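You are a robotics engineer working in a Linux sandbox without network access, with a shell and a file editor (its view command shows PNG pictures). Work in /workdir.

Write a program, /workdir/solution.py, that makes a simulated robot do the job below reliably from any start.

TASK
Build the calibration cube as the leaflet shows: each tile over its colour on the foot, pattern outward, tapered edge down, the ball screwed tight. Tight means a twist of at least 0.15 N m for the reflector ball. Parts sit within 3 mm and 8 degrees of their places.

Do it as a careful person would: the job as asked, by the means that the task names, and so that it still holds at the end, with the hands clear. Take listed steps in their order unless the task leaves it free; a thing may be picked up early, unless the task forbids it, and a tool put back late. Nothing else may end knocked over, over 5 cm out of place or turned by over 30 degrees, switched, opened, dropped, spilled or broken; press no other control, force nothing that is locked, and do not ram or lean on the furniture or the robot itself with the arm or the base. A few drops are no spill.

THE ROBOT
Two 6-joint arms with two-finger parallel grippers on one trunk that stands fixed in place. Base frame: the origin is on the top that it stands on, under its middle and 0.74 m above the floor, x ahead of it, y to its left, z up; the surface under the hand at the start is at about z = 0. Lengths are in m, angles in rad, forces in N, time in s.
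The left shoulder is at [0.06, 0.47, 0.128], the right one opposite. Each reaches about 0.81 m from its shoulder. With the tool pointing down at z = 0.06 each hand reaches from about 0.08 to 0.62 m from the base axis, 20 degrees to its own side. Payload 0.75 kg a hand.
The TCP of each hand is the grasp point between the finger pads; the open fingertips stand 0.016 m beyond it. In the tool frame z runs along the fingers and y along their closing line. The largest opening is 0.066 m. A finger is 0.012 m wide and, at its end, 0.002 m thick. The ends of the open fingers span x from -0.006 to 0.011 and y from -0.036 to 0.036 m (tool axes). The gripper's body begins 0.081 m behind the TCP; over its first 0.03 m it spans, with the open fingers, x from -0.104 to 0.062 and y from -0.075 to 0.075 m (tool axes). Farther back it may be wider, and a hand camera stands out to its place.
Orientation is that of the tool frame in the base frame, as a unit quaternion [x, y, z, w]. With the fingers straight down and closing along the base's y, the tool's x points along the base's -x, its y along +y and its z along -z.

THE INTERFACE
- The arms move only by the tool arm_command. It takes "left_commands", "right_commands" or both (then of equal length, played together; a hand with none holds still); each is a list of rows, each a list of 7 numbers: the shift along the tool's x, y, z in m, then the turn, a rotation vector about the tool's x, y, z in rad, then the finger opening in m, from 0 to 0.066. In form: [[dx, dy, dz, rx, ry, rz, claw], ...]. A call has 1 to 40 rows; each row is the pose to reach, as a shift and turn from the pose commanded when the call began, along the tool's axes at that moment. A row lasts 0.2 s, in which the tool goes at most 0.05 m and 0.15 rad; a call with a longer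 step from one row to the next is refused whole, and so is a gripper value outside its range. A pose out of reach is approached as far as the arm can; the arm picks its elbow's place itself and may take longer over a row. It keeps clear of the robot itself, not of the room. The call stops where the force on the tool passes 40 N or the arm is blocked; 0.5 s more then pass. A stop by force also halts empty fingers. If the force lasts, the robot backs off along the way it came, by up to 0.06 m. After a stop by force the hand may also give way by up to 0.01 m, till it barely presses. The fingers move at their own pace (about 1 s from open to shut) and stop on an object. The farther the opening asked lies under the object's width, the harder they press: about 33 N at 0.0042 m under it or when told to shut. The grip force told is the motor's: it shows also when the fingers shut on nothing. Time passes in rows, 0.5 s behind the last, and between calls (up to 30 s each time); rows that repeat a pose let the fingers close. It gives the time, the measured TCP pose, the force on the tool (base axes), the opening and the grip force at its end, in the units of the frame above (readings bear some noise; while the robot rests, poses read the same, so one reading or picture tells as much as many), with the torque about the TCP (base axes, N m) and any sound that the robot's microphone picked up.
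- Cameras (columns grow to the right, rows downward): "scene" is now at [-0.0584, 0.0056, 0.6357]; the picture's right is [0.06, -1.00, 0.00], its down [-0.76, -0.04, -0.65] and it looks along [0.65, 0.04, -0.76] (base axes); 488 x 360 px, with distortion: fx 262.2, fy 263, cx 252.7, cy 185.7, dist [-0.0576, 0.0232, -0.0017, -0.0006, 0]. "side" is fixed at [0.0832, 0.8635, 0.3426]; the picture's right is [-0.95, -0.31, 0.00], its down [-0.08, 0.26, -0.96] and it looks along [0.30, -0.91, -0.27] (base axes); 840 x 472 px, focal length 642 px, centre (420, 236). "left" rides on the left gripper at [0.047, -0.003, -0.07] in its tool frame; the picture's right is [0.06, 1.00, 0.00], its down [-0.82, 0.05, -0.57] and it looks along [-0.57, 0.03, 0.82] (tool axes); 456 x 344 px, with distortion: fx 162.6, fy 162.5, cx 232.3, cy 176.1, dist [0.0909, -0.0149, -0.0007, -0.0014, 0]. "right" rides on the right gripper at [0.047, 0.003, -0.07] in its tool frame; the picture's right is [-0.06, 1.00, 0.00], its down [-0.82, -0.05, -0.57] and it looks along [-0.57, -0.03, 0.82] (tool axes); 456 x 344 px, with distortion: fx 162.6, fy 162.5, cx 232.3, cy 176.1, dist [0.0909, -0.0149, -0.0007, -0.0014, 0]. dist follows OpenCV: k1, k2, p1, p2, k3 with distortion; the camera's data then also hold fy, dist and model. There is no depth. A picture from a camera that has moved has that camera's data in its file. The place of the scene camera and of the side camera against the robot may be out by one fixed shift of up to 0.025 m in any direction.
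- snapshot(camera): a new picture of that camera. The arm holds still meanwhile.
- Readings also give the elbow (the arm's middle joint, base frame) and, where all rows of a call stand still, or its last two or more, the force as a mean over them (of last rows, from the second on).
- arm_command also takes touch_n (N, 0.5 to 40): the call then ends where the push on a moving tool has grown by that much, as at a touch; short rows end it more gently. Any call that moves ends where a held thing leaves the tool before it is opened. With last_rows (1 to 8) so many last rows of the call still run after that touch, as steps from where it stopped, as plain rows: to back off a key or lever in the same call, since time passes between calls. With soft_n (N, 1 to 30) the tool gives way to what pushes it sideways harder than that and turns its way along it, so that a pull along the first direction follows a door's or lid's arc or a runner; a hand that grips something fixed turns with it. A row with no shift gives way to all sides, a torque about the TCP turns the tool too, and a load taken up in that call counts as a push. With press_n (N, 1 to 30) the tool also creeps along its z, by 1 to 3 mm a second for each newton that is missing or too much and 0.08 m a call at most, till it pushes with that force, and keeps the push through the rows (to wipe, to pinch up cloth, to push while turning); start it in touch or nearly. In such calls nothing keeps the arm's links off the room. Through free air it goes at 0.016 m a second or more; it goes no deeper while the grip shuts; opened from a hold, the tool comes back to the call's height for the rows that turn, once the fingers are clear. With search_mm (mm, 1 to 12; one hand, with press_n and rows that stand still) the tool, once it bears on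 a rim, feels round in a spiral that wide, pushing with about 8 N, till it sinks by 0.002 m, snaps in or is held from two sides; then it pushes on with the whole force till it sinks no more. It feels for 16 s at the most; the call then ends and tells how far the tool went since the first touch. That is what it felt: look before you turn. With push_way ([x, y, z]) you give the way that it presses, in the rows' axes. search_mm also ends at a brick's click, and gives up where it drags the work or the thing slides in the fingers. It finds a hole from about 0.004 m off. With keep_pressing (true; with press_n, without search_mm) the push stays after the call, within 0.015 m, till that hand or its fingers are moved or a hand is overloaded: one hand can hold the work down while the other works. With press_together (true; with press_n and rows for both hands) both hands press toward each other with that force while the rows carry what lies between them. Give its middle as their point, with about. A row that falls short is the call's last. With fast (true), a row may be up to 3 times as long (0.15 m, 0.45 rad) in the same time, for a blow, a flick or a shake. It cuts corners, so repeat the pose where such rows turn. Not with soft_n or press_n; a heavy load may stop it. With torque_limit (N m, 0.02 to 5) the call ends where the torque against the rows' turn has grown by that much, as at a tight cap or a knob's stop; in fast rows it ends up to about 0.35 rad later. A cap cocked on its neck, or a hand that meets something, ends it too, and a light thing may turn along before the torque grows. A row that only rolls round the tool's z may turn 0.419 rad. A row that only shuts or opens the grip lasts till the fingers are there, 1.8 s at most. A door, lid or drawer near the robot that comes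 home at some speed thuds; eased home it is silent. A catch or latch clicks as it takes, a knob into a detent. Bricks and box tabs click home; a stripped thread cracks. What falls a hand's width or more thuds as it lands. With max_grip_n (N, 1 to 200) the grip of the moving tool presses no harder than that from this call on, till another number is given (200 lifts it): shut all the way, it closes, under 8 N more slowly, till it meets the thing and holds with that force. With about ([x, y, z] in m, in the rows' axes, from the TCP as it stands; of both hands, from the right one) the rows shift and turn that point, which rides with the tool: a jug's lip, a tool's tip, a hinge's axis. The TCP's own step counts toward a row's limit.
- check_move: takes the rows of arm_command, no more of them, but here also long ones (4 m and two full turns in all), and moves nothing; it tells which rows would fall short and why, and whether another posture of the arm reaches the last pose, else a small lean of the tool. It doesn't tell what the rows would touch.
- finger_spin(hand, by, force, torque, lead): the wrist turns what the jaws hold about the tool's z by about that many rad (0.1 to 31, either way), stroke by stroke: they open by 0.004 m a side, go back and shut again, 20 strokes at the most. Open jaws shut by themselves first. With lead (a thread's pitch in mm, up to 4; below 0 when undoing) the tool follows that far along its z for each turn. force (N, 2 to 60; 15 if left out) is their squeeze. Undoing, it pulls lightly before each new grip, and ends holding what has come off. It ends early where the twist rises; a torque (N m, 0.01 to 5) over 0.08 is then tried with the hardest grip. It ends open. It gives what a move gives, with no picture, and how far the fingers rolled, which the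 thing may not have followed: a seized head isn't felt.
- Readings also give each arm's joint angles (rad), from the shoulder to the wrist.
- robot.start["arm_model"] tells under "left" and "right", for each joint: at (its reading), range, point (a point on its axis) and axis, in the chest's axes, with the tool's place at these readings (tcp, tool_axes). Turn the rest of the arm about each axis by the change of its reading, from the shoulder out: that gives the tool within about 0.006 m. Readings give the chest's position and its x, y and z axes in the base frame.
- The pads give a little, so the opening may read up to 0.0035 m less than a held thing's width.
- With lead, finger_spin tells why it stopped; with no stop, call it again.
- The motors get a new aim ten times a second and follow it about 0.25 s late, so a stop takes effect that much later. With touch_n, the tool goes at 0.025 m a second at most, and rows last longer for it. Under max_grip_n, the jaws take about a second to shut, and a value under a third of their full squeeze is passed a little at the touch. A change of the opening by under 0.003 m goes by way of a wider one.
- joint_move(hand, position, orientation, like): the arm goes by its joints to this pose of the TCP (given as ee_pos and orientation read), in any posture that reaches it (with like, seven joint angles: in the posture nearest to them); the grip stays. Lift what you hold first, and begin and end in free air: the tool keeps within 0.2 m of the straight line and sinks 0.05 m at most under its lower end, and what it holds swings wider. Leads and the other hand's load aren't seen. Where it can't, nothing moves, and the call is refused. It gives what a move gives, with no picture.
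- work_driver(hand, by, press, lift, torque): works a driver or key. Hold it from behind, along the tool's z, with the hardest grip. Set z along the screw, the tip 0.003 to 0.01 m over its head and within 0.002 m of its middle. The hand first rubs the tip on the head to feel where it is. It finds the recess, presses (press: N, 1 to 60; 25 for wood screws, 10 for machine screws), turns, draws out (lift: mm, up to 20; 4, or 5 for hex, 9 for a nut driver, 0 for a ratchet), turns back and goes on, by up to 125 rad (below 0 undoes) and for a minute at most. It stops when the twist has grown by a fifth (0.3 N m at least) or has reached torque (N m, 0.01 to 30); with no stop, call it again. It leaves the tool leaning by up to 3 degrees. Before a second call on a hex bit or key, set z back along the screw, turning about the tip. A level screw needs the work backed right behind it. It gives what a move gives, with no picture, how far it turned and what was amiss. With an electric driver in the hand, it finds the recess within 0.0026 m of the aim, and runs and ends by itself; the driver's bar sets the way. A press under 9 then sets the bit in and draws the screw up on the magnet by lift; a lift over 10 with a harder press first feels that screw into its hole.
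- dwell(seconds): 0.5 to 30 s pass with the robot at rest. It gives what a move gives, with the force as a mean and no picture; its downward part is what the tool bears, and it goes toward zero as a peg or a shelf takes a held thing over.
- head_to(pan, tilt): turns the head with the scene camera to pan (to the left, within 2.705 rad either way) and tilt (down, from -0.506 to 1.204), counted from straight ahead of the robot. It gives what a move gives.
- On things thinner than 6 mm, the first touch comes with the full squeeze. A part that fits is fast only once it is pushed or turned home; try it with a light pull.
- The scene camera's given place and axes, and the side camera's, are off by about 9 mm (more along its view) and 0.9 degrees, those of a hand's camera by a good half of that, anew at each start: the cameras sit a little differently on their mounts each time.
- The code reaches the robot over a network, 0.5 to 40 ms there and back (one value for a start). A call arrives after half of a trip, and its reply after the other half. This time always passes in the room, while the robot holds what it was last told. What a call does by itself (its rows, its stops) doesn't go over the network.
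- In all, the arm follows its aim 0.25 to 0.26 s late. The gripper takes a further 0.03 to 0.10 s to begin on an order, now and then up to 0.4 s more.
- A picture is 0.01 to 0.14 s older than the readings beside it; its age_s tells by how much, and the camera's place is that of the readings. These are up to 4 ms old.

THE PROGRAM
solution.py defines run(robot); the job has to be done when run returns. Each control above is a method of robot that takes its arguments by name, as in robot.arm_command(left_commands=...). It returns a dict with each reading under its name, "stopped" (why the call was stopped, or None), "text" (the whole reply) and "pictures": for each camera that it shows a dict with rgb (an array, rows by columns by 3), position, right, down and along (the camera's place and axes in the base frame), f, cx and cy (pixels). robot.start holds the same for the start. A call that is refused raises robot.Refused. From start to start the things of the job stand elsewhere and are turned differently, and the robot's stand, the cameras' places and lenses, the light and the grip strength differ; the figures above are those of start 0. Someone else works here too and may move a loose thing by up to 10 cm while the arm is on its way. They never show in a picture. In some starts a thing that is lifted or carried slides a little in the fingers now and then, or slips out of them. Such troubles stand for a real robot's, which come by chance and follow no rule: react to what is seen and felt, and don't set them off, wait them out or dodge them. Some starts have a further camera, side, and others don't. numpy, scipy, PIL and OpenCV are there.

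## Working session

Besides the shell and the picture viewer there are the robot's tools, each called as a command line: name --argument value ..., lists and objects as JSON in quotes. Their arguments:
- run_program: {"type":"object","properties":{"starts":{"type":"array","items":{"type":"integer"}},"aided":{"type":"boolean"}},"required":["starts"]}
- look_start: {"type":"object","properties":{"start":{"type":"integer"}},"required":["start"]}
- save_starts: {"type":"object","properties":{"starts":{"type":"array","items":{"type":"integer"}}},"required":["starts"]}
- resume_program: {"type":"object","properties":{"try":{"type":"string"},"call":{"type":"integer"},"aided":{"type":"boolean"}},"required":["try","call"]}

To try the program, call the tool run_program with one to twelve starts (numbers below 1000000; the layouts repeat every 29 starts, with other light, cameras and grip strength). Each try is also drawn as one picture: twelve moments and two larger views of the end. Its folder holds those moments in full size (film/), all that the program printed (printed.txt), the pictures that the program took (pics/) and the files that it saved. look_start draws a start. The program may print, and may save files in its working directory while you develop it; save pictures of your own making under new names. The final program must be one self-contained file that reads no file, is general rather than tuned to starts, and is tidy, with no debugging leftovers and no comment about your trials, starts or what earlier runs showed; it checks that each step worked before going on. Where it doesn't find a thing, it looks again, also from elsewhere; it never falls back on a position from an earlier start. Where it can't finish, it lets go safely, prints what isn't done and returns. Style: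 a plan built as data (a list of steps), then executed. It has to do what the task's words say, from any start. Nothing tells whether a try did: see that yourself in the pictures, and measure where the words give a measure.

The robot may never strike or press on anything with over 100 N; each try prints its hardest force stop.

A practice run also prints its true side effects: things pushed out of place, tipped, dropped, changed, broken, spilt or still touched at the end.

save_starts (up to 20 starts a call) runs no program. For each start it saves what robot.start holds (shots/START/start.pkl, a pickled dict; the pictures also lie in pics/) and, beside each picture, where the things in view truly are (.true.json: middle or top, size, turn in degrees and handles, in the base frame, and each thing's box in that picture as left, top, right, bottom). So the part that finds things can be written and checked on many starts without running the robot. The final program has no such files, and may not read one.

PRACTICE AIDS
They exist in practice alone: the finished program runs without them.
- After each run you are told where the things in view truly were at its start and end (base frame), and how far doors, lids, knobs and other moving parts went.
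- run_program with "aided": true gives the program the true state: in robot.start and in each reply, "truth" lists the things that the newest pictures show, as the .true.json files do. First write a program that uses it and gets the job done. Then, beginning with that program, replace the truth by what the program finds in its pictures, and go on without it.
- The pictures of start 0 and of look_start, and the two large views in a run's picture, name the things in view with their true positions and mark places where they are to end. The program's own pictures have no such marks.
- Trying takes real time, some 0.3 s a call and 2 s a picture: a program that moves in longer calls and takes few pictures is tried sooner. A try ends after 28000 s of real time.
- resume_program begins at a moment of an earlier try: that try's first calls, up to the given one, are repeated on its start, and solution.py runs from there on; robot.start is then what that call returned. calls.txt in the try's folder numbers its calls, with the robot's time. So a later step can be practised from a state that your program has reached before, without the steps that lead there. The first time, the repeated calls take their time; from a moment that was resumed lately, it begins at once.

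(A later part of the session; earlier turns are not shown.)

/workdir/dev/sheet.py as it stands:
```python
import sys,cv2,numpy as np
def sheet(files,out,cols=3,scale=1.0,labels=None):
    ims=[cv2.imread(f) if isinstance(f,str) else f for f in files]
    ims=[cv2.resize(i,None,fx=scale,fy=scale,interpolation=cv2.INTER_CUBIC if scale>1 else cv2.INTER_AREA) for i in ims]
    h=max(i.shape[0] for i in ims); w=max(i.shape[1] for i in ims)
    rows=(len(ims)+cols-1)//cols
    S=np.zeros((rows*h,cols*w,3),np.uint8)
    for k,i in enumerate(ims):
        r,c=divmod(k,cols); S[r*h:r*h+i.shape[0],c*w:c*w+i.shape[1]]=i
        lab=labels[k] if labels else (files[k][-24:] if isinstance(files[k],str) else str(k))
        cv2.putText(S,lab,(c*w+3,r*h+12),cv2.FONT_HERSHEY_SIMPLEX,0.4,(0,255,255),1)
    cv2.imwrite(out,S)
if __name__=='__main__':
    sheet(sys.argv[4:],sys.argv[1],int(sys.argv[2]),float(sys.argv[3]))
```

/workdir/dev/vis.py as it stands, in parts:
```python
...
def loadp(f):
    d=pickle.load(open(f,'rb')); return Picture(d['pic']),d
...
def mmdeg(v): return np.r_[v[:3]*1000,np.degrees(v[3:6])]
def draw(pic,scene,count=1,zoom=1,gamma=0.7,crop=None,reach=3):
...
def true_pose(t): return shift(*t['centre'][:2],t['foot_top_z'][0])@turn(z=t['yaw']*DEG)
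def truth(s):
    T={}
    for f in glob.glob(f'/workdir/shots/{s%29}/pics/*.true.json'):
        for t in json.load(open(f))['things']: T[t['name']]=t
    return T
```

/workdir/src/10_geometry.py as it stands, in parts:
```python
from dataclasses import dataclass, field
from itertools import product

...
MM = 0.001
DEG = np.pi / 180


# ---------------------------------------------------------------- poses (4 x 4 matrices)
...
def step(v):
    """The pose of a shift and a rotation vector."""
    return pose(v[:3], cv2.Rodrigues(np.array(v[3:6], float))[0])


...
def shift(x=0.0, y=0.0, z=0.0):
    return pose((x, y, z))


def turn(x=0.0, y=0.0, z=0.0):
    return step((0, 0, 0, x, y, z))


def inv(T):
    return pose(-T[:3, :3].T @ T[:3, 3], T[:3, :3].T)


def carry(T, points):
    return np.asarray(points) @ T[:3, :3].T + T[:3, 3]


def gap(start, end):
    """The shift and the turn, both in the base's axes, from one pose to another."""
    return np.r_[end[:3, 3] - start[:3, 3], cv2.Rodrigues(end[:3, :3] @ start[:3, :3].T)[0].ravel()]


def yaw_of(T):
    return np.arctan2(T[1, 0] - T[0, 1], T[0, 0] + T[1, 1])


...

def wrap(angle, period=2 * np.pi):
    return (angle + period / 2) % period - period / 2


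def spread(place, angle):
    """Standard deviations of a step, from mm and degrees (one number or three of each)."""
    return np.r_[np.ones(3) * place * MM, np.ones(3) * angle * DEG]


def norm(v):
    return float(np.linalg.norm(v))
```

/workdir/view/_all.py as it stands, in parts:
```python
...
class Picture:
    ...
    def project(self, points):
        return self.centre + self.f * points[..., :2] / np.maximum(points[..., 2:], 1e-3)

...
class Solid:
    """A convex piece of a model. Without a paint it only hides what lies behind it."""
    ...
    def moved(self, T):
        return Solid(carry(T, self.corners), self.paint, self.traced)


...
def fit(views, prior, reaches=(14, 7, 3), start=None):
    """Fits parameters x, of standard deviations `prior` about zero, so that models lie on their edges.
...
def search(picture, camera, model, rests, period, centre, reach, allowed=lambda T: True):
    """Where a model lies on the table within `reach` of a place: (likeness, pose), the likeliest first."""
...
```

View /workdir/view/a.png

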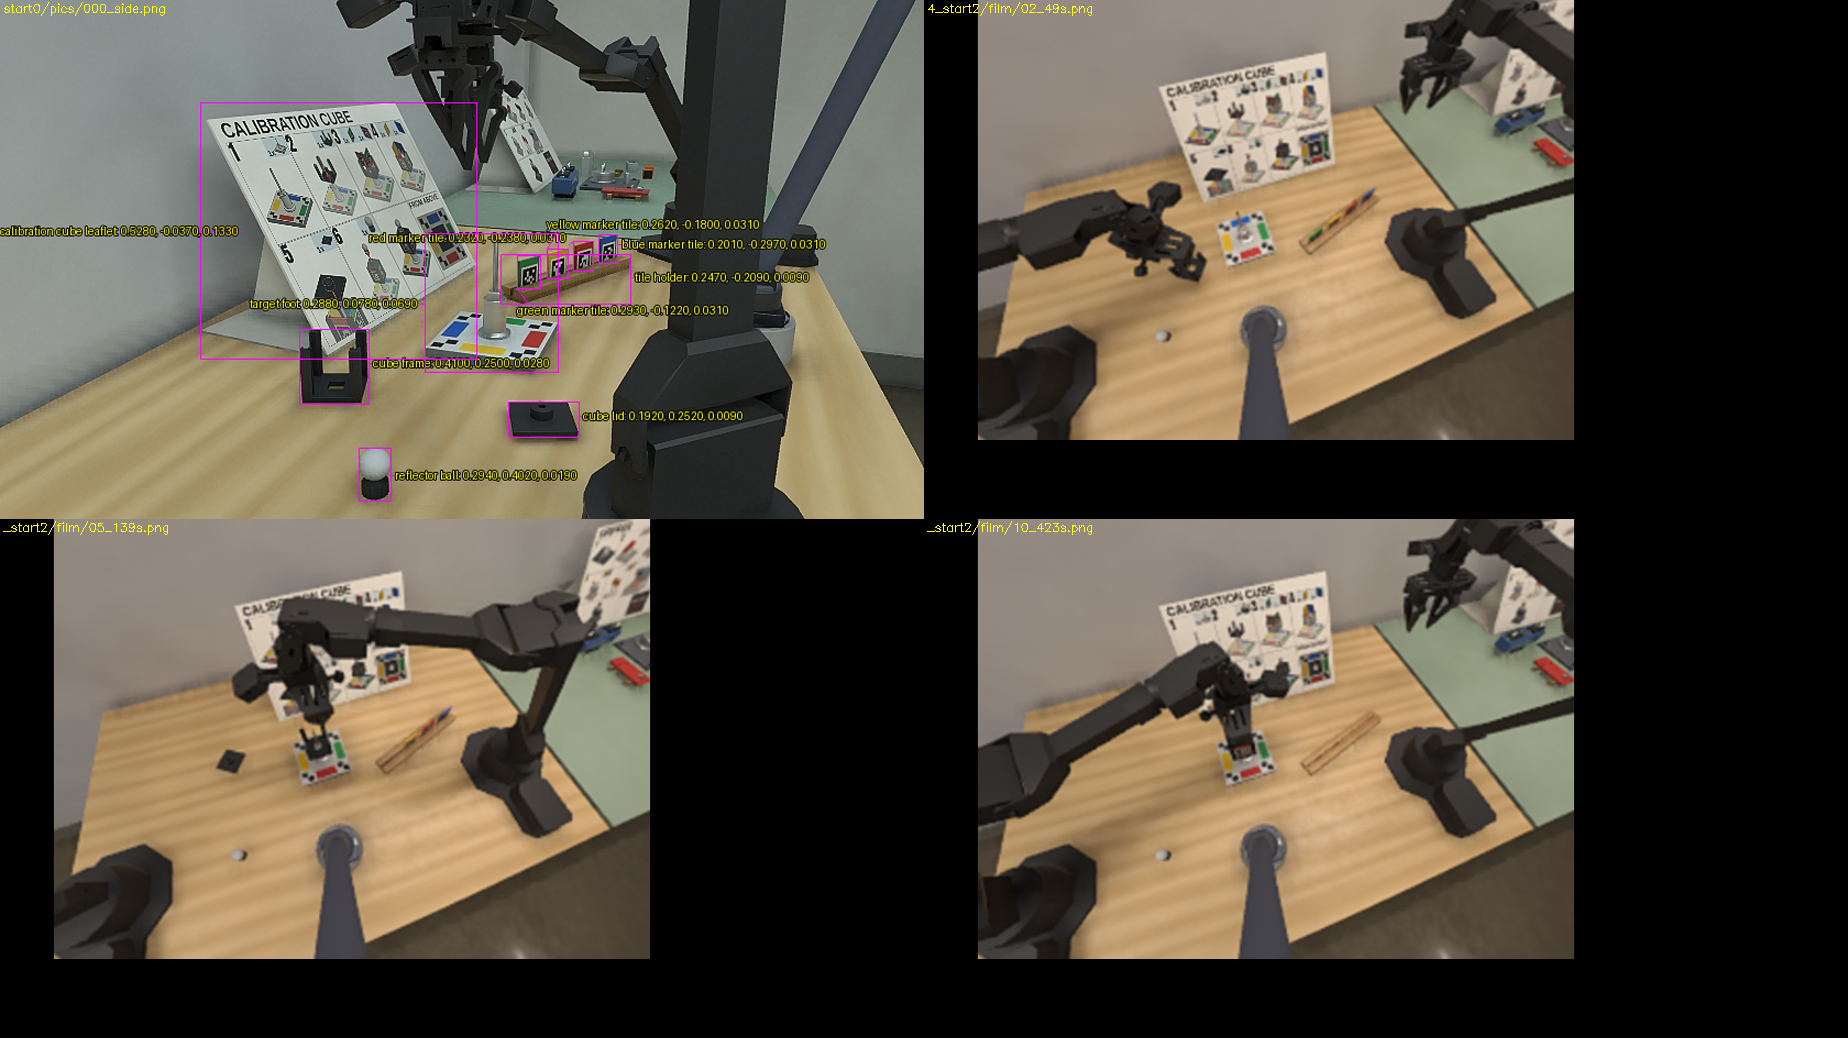

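```bash
cd /workdir && cp -r src src_old && cat > src/30_models.py <<'EOF'


# ---------------------------------------------------------------- shapes (sizes in mm)

def box(x, y, z, paint=None, traced=True):
    return Solid(np.array(list(product(x, y, z))) * MM, paint, traced)


def cylinder(radius, z, paint=None, sides=24):
    around = np.arange(sides) * 2 * np.pi / sides
    return Solid(np.array([(radius * np.cos(a), radius * np.sin(a), c) for a in around for c in z]) * MM, paint)


def joined(*solids, paint=None):
    return Solid(np.vstack([solid.corners for solid in solids]), paint)


COLOURS = ("blue", "yellow", "red", "green")        # anticlockwise round the foot, from its x axis


def foot_model():
    top, ink = 14, (14, 14.02)
    model = [box((-65, 65), (-65, 65), (top - 0.02, top), "white", traced=False),
             box((-64.9, 64.9), (-64.9, 64.9), (0, top - 0.1)), cylinder(20, (top, 19)), cylinder(14, (19, 60)),
             box((-8, 8), (-8, 8), (60, 69)), cylinder(3.3, (69, 139), sides=8)]
    for k, colour in enumerate(COLOURS):
        model.append(box((39, 59.8), (-26, 26), ink, colour).moved(turn(z=k * QUARTER)))
    for x, y, side in product((-46.8, 46.8), (-46.8, 46.8), (-13, 13)):
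        model.append(box((x, x + side), (y, y + side), ink, "black"))
    return model


def frame_model():
    post = [((22.1, 29.3), (22.1, 29.3)), ((27.3, 29.3), (18.6, 22.1)), ((18.6, 22.1), (27.3, 29.3)),
            ((20.7, 22.7), (18.6, 22.1)), ((18.6, 22.1), (20.7, 22.7))]
    quarter = [box(x, y, (6, 56), "black") for x, y in post] + [box((8.4, 29.3), (-29.3, 29.3), (0, 6), "black")]
    return [solid.moved(turn(z=k * QUARTER)) for k in range(4) for solid in quarter]


def lid_model():
    return [box((-29.3, 29.3), (-29.3, 29.3), (4, 9), "black"), box((-19.7, 19.7), (-19.7, 19.7), (0, 4), "black"),
            cylinder(11, (9, 19), "black")]


def ball_model():
    k = np.arange(200) + 0.5
    up, around = 1 - k / 100, k * np.pi * (3 - np.sqrt(5))
    globe = np.c_[np.sqrt(1 - up ** 2) * np.cos(around), np.sqrt(1 - up ** 2) * np.sin(around), up]
    return [Solid((globe * 12.6 + [0, 0, 25.5]) * MM, "ball"),
            joined(cylinder(10.9, (0.4, 11)), cylinder(5, (0, 14)), paint="black")]


def tile_model(colour):
    """A tile standing on its tapered edge, with its pattern toward +x."""
    return [joined(box((-2, 2), (-21.5, 21.5), (2.3, 50)), box((-0.8, 0.8), (-20.4, 20.4), (0, 1)), paint=colour),
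            box((2, 2.02), (-18.1, 18.1), (3.4, 39.6), "white"), box((2.02, 2.04), (-14.8, 14.8), (6.7, 36.3), "black"),
            box((2.04, 2.06), (-10.5, 10.5), (11, 32))]


@lru_cache(maxsize=32)
def finger_model(opening):
    """The ends of the two fingers in the tool frame, with the rest of them as mere cover."""
    ends = np.array([(8.92, -0.1, 16), (-0.89, -0.1, 16), (8.92, 1.68, 16), (-0.89, 1.68, 16)])
    roots = np.array([(15.1, 2.9, -14), (-11.68, 2.9, -14), (15.1, 14.45, -14), (-11.68, 14.45, -14)])
    link = np.array([(x, y, z) for x, z in ((17, -30), (34, -45), (2, -45), (27, -58)) for y in (6, 30)])
    pieces = [(np.r_[ends, roots], "black"), (np.r_[roots + [0, 0, 0.1], ends + 2.2 * (roots - ends)], None), (link, None)]
    return [Solid((corners * MM + [0, opening / 2, 0]) * [1, side, 1], paint) for side in (-1, 1) for corners, paint in pieces]


FOOT, FRAME, LID, BALL = foot_model(), frame_model(), lid_model(), ball_model()
TILES = {colour: tile_model(colour) for colour in COLOURS}
HOLDER = [box((side * 2.3, side * 22), (-36, 36), (-6, 12), "holder", traced=False) for side in (-1, 1)]   # round one tile
LEAFLET = [Solid(np.array([(x, y, z) for x, z in ((0, 0), (137, 265), (193, 0)) for y in (-210, 210)]) * MM, "white")]
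PALM = [box((-104, 65), (-78, 78), (-160, -81)), box((25, 72), (-25, 25), (-95, -50)), cylinder(50, (-250, -160), sides=8)]
TRUNK = [cylinder(58, (0, 50), sides=12), cylinder(42, (50, 130), sides=12),
         joined(cylinder(34, (110, 120), sides=8), cylinder(34, (570, 580), sides=8).moved(shift(-0.19)))]
ARM_BASE = [cylinder(115, (0, 22), sides=12), cylinder(80, (22, 170), sides=12)]


# ---------------------------------------------------------------- room between things

def skin(model, spacing=0.01):
    """Points all over the surface of a model."""
    points = []
    for solid in model:
        for a, b, c in solid.corners[ConvexHull(solid.corners).simplices]:
            n = int(max(norm(b - a), norm(c - b), norm(a - c)) / spacing) + 1
            points += [a + (i * (b - a) + j * (c - a)) / n for i in range(n + 1) for j in range(n + 1 - i)]
    points = np.array(points)
    return points[np.unique((points / spacing * 2).round(), axis=0, return_index=True)[1]]


@lru_cache(maxsize=8)
def hand_skin(opening):
    fingers = finger_model(opening)
    return np.vstack([skin(PALM, 0.02), skin(fingers), *(solid.corners for solid in fingers)])


def clearances(points, scene, enough=0.03):
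    """How near the points come to each model of a scene, and to the table; `enough` at the most."""
    found = []
    for model, T in scene:
        local, least = carry(inv(T), points), enough
        corners = np.vstack([solid.corners for solid in model])
        local = local[((local > corners.min(0) - enough) & (local < corners.max(0) + enough)).all(1)]
        for solid in model if len(local) else ():
            least = min(least, (local @ solid.planes[:, :3].T + solid.planes[:, 3]).max(1).min())
        found.append(least)
    return np.array([*found, min(points[:, 2].min(), enough)])
EOF
python3 - <<'EOF'
s=open('/workdir/src/10_geometry.py').read()
s=s.replace("from itertools import product","from functools import lru_cache\nfrom itertools import product").replace("DEG = np.pi / 180\n","DEG = np.pi / 180\nQUARTER = np.pi / 2\n")
s=s.replace('''def wrap(angle''','''def upright(T):
    """The pose set flat on the table."""
    return shift(*T[:2, 3]) @ turn(z=yaw_of(T))


def wrap(angle''')
open('/workdir/src/10_geometry.py','w').write(s)
EOF
cat > dev/t_leaf.py <<'EOF'
from vis import *
I=np.eye(4); ims=[]
for f in sorted(glob.glob('runs/018_*/s000*.pkl')):
    pic,d=loadp(f); TR=truth(int(f.split('start')[1].split('/')[0])); cam=pic.stated
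    foot=true_pose(TR['target foot'])@turn(z=np.pi/2); F=search(pic,cam,FOOT,[I],2*np.pi,(0.25,0),0.3)[0][1]
    cam=shift(*(foot-F)[:3,3])@cam
    q=fit(lambda x:[(pic,[(FOOT,inv(shift(*x[:3])@cam@turn(*x[3:]))@foot)],1)],spread(15,0.9),(7,4,3)); cam=shift(*q.x[:3])@cam@turn(*q.x[3:])
    L=true_pose(TR['calibration cube leaflet'])@turn(z=np.pi/2)@shift(-.0965)
    t=time.time(); r=search(pic,cam,LEAFLET,[turn(z=a*DEG) for a in (-30,-15,0,15,30)],0.1,(0.55,0),0.25); T=r[0][1]
    q=fit(lambda x:[(pic,[(LEAFLET,inv(cam)@T@step(x))],1)],spread((30,30,1),(.3,.3,8)),(25,14,7,3))
    print(f[9:17],[round(a,2) for a,b in r],mmdeg(gap(L,T))[[0,1,5]].round(),mmdeg(gap(L,T@step(q.x)))[[0,1,5]].round(),q.agreeing,q.expected,round(time.time()-t,1))
    im=draw(pic,[(LEAFLET,inv(cam)@T@step(q.x))],gamma=1)
    for m,P in [(TRUNK,I),(ARM_BASE,shift(.06,.47)),(ARM_BASE,shift(.06,-.47))]:
        for so in m: cv2.polylines(im,[cv2.convexHull(pic.project(carry(inv(cam)@P,so.corners)).clip(-3000,3000).astype(np.int32))],True,(255,255,0))
    ims.append(im)
sheet(ims[:6],'view/a.png',3,0.6); print(len(hand_skin(0.066)))
EOF
python3 dev/t_leaf.py
```

```text
start0/s [0.85, 0.85, 0.84, 0.84, 0.83] [100. -37.   7.] [ 98. -50.   9.] [33] [259] 0.5
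start14/ [0.85, 0.85, 0.85, 0.85, 0.85] [ 306. -115.   -1.] [317. -88.  -3.] [29] [157] 0.5
start16/ [0.83, 0.83, 0.83, 0.83, 0.82] [ 330. -107.    6.] [298. -62.   3.] [47] [194] 0.5
start18/ [0.84, 0.84, 0.84, 0.84, 0.84] [13. -8.  1.] [ 6. -3.  1.] [179] [205] 0.5
start20/ [0.86, 0.86, 0.85, 0.85, 0.83] [ 215. -273.  -13.] [ 226. -288.   -2.] [48] [198] 0.5
start23/ [0.87, 0.87, 0.87, 0.87, 0.87] [ 82. -20.  -2.] [ 62. -25.   1.] [64] [250] 0.5
start24/ [0.85, 0.85, 0.85, 0.83, 0.83] [183. -63.   1.] [182. -49.  -6.] [43] [183] 0.5
start25/ [0.85, 0.85, 0.85, 0.85, 0.85] [181. -43.  -4.] [173. -33.  -6.] [39] [246] 0.4
start26/ [0.86, 0.86, 0.86, 0.86, 0.84] [66. -3. -2.] [ 52. -13.   0.] [84] [199] 0.4
start5/s [0.85, 0.85, 0.85, 0.85, 0.85] [41. -2. -6.] [ 6. -1.  1.] [226] [278] 0.5
start6/s [0.84, 0.83, 0.83, 0.83, 0.82] [ 97. -12.  -1.] [ 92. -15.   1.] [65] [181] 0.4
start8/s [0.86, 0.86, 0.85, 0.85, 0.85] [105. -61.  11.] [ 98. -67.   9.] [35] [181] 0.4
1511
```

View /workdir/view/a.png

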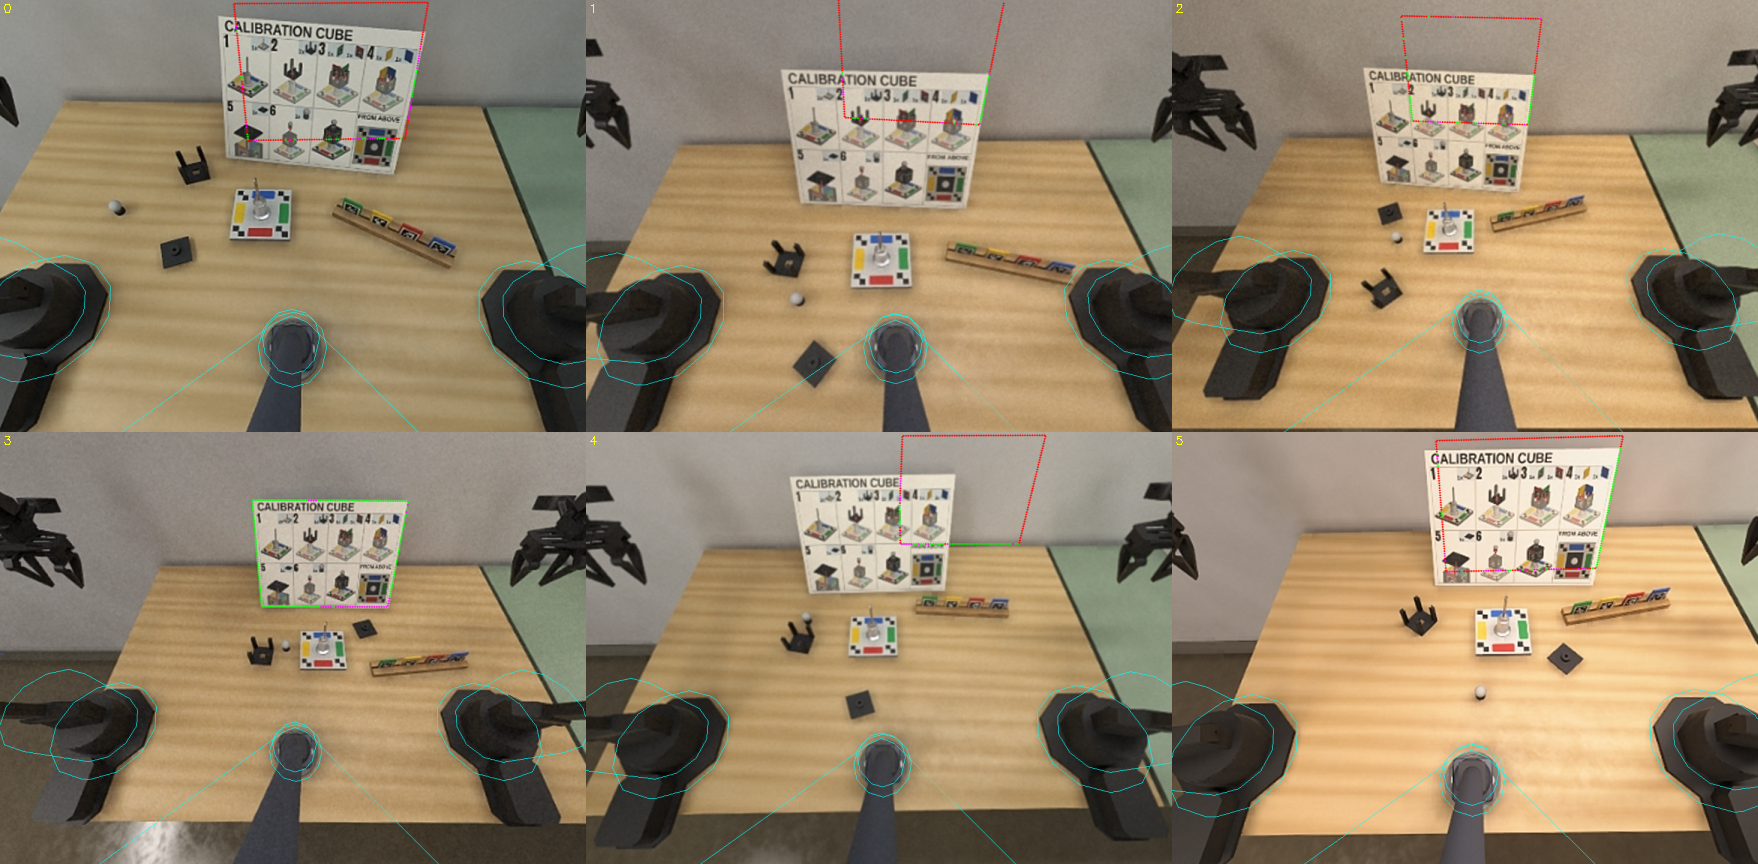

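```bash
cd /workdir && python3 - <<'EOF'
s=open('/workdir/src/30_models.py').read()
a=s.index('LEAFLET = ['); b=s.index('PALM =')
s=s[:a]+'''LEAFLET = [joined(box((0, 30), (-210, 210), (0,)+(0.1,)), box((26, 30), (-210, 210), (49.9, 50)), paint="white"),
           joined(box((26, 193), (-209, 209), (0, 50)), box((137, 140), (-210, 210), (264, 265)))]
'''.replace('(0,)+(0.1,)','(0, 0.1)')+s[b:]
s=s.replace("joined(cylinder(34, (110, 120), sides=8), cylinder(34, (570, 580), sides=8).moved(shift(-0.19)))","joined(cylinder(32, (110, 120), sides=8), cylinder(28, (400, 410), sides=8).moved(shift(-0.12)))")
open('/workdir/src/30_models.py','w').write(s)
EOF
sed -i 's/0.1,(0.55,0),0.25)/0.1,(0.42,0),0.2,lambda T:T[0,3]<0.6)/' dev/t_leaf.py; python3 dev/t_leaf.py
```

```text
start0/s [0.87, 0.86, 0.86, 0.86, 0.85] [  4. -10.  -1.] [ 4. -4.  0.] [78] [87] 0.2
start14/ [0.9, 0.9, 0.87, 0.87, 0.8] [11. -5. -1.] [ 3. -1. -0.] [76] [84] 0.2
start16/ [0.89, 0.88, 0.88, 0.88, 0.88] [ 6. 11. -2.] [ 4. -1.  1.] [71] [71] 0.2
start18/ [0.9, 0.89, 0.89, 0.88, 0.88] [11. -0. -2.] [ 3. -1.  0.] [65] [65] 0.2
start20/ [0.9, 0.89, 0.89, 0.87, 0.87] [ 6. -3. -1.] [ 4.  1. -0.] [69] [69] 0.2
start23/ [0.88, 0.88, 0.85, 0.85, 0.84] [10. -3. -2.] [ 6. -2. -0.] [72] [80] 0.2
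start24/ [0.82, 0.82, 0.82, 0.82, 0.81] [ 6. -5. -2.] [ 6.  1. -1.] [76] [79] 0.2
start25/ [0.87, 0.87, 0.87, 0.87, 0.85] [11.  1. -1.] [ 4.  3. -0.] [75] [83] 0.2
start26/ [0.89, 0.88, 0.88, 0.87, 0.86] [ 9. -9.  1.] [ 3.  1. -1.] [84] [84] 0.2
start5/s [0.83, 0.82, 0.82, 0.82, 0.82] [ 19. -10.   1.] [ 3.  0. -0.] [88] [88] 0.2
start6/s [0.82, 0.82, 0.81, 0.81, 0.81] [10.  1. -1.] [ 5.  0. -0.] [81] [88] 0.2
start8/s [0.92, 0.92, 0.89, 0.89, 0.87] [ 5.  3. -1.] [ 4. -3.  0.] [79] [88] 0.2
1511
```

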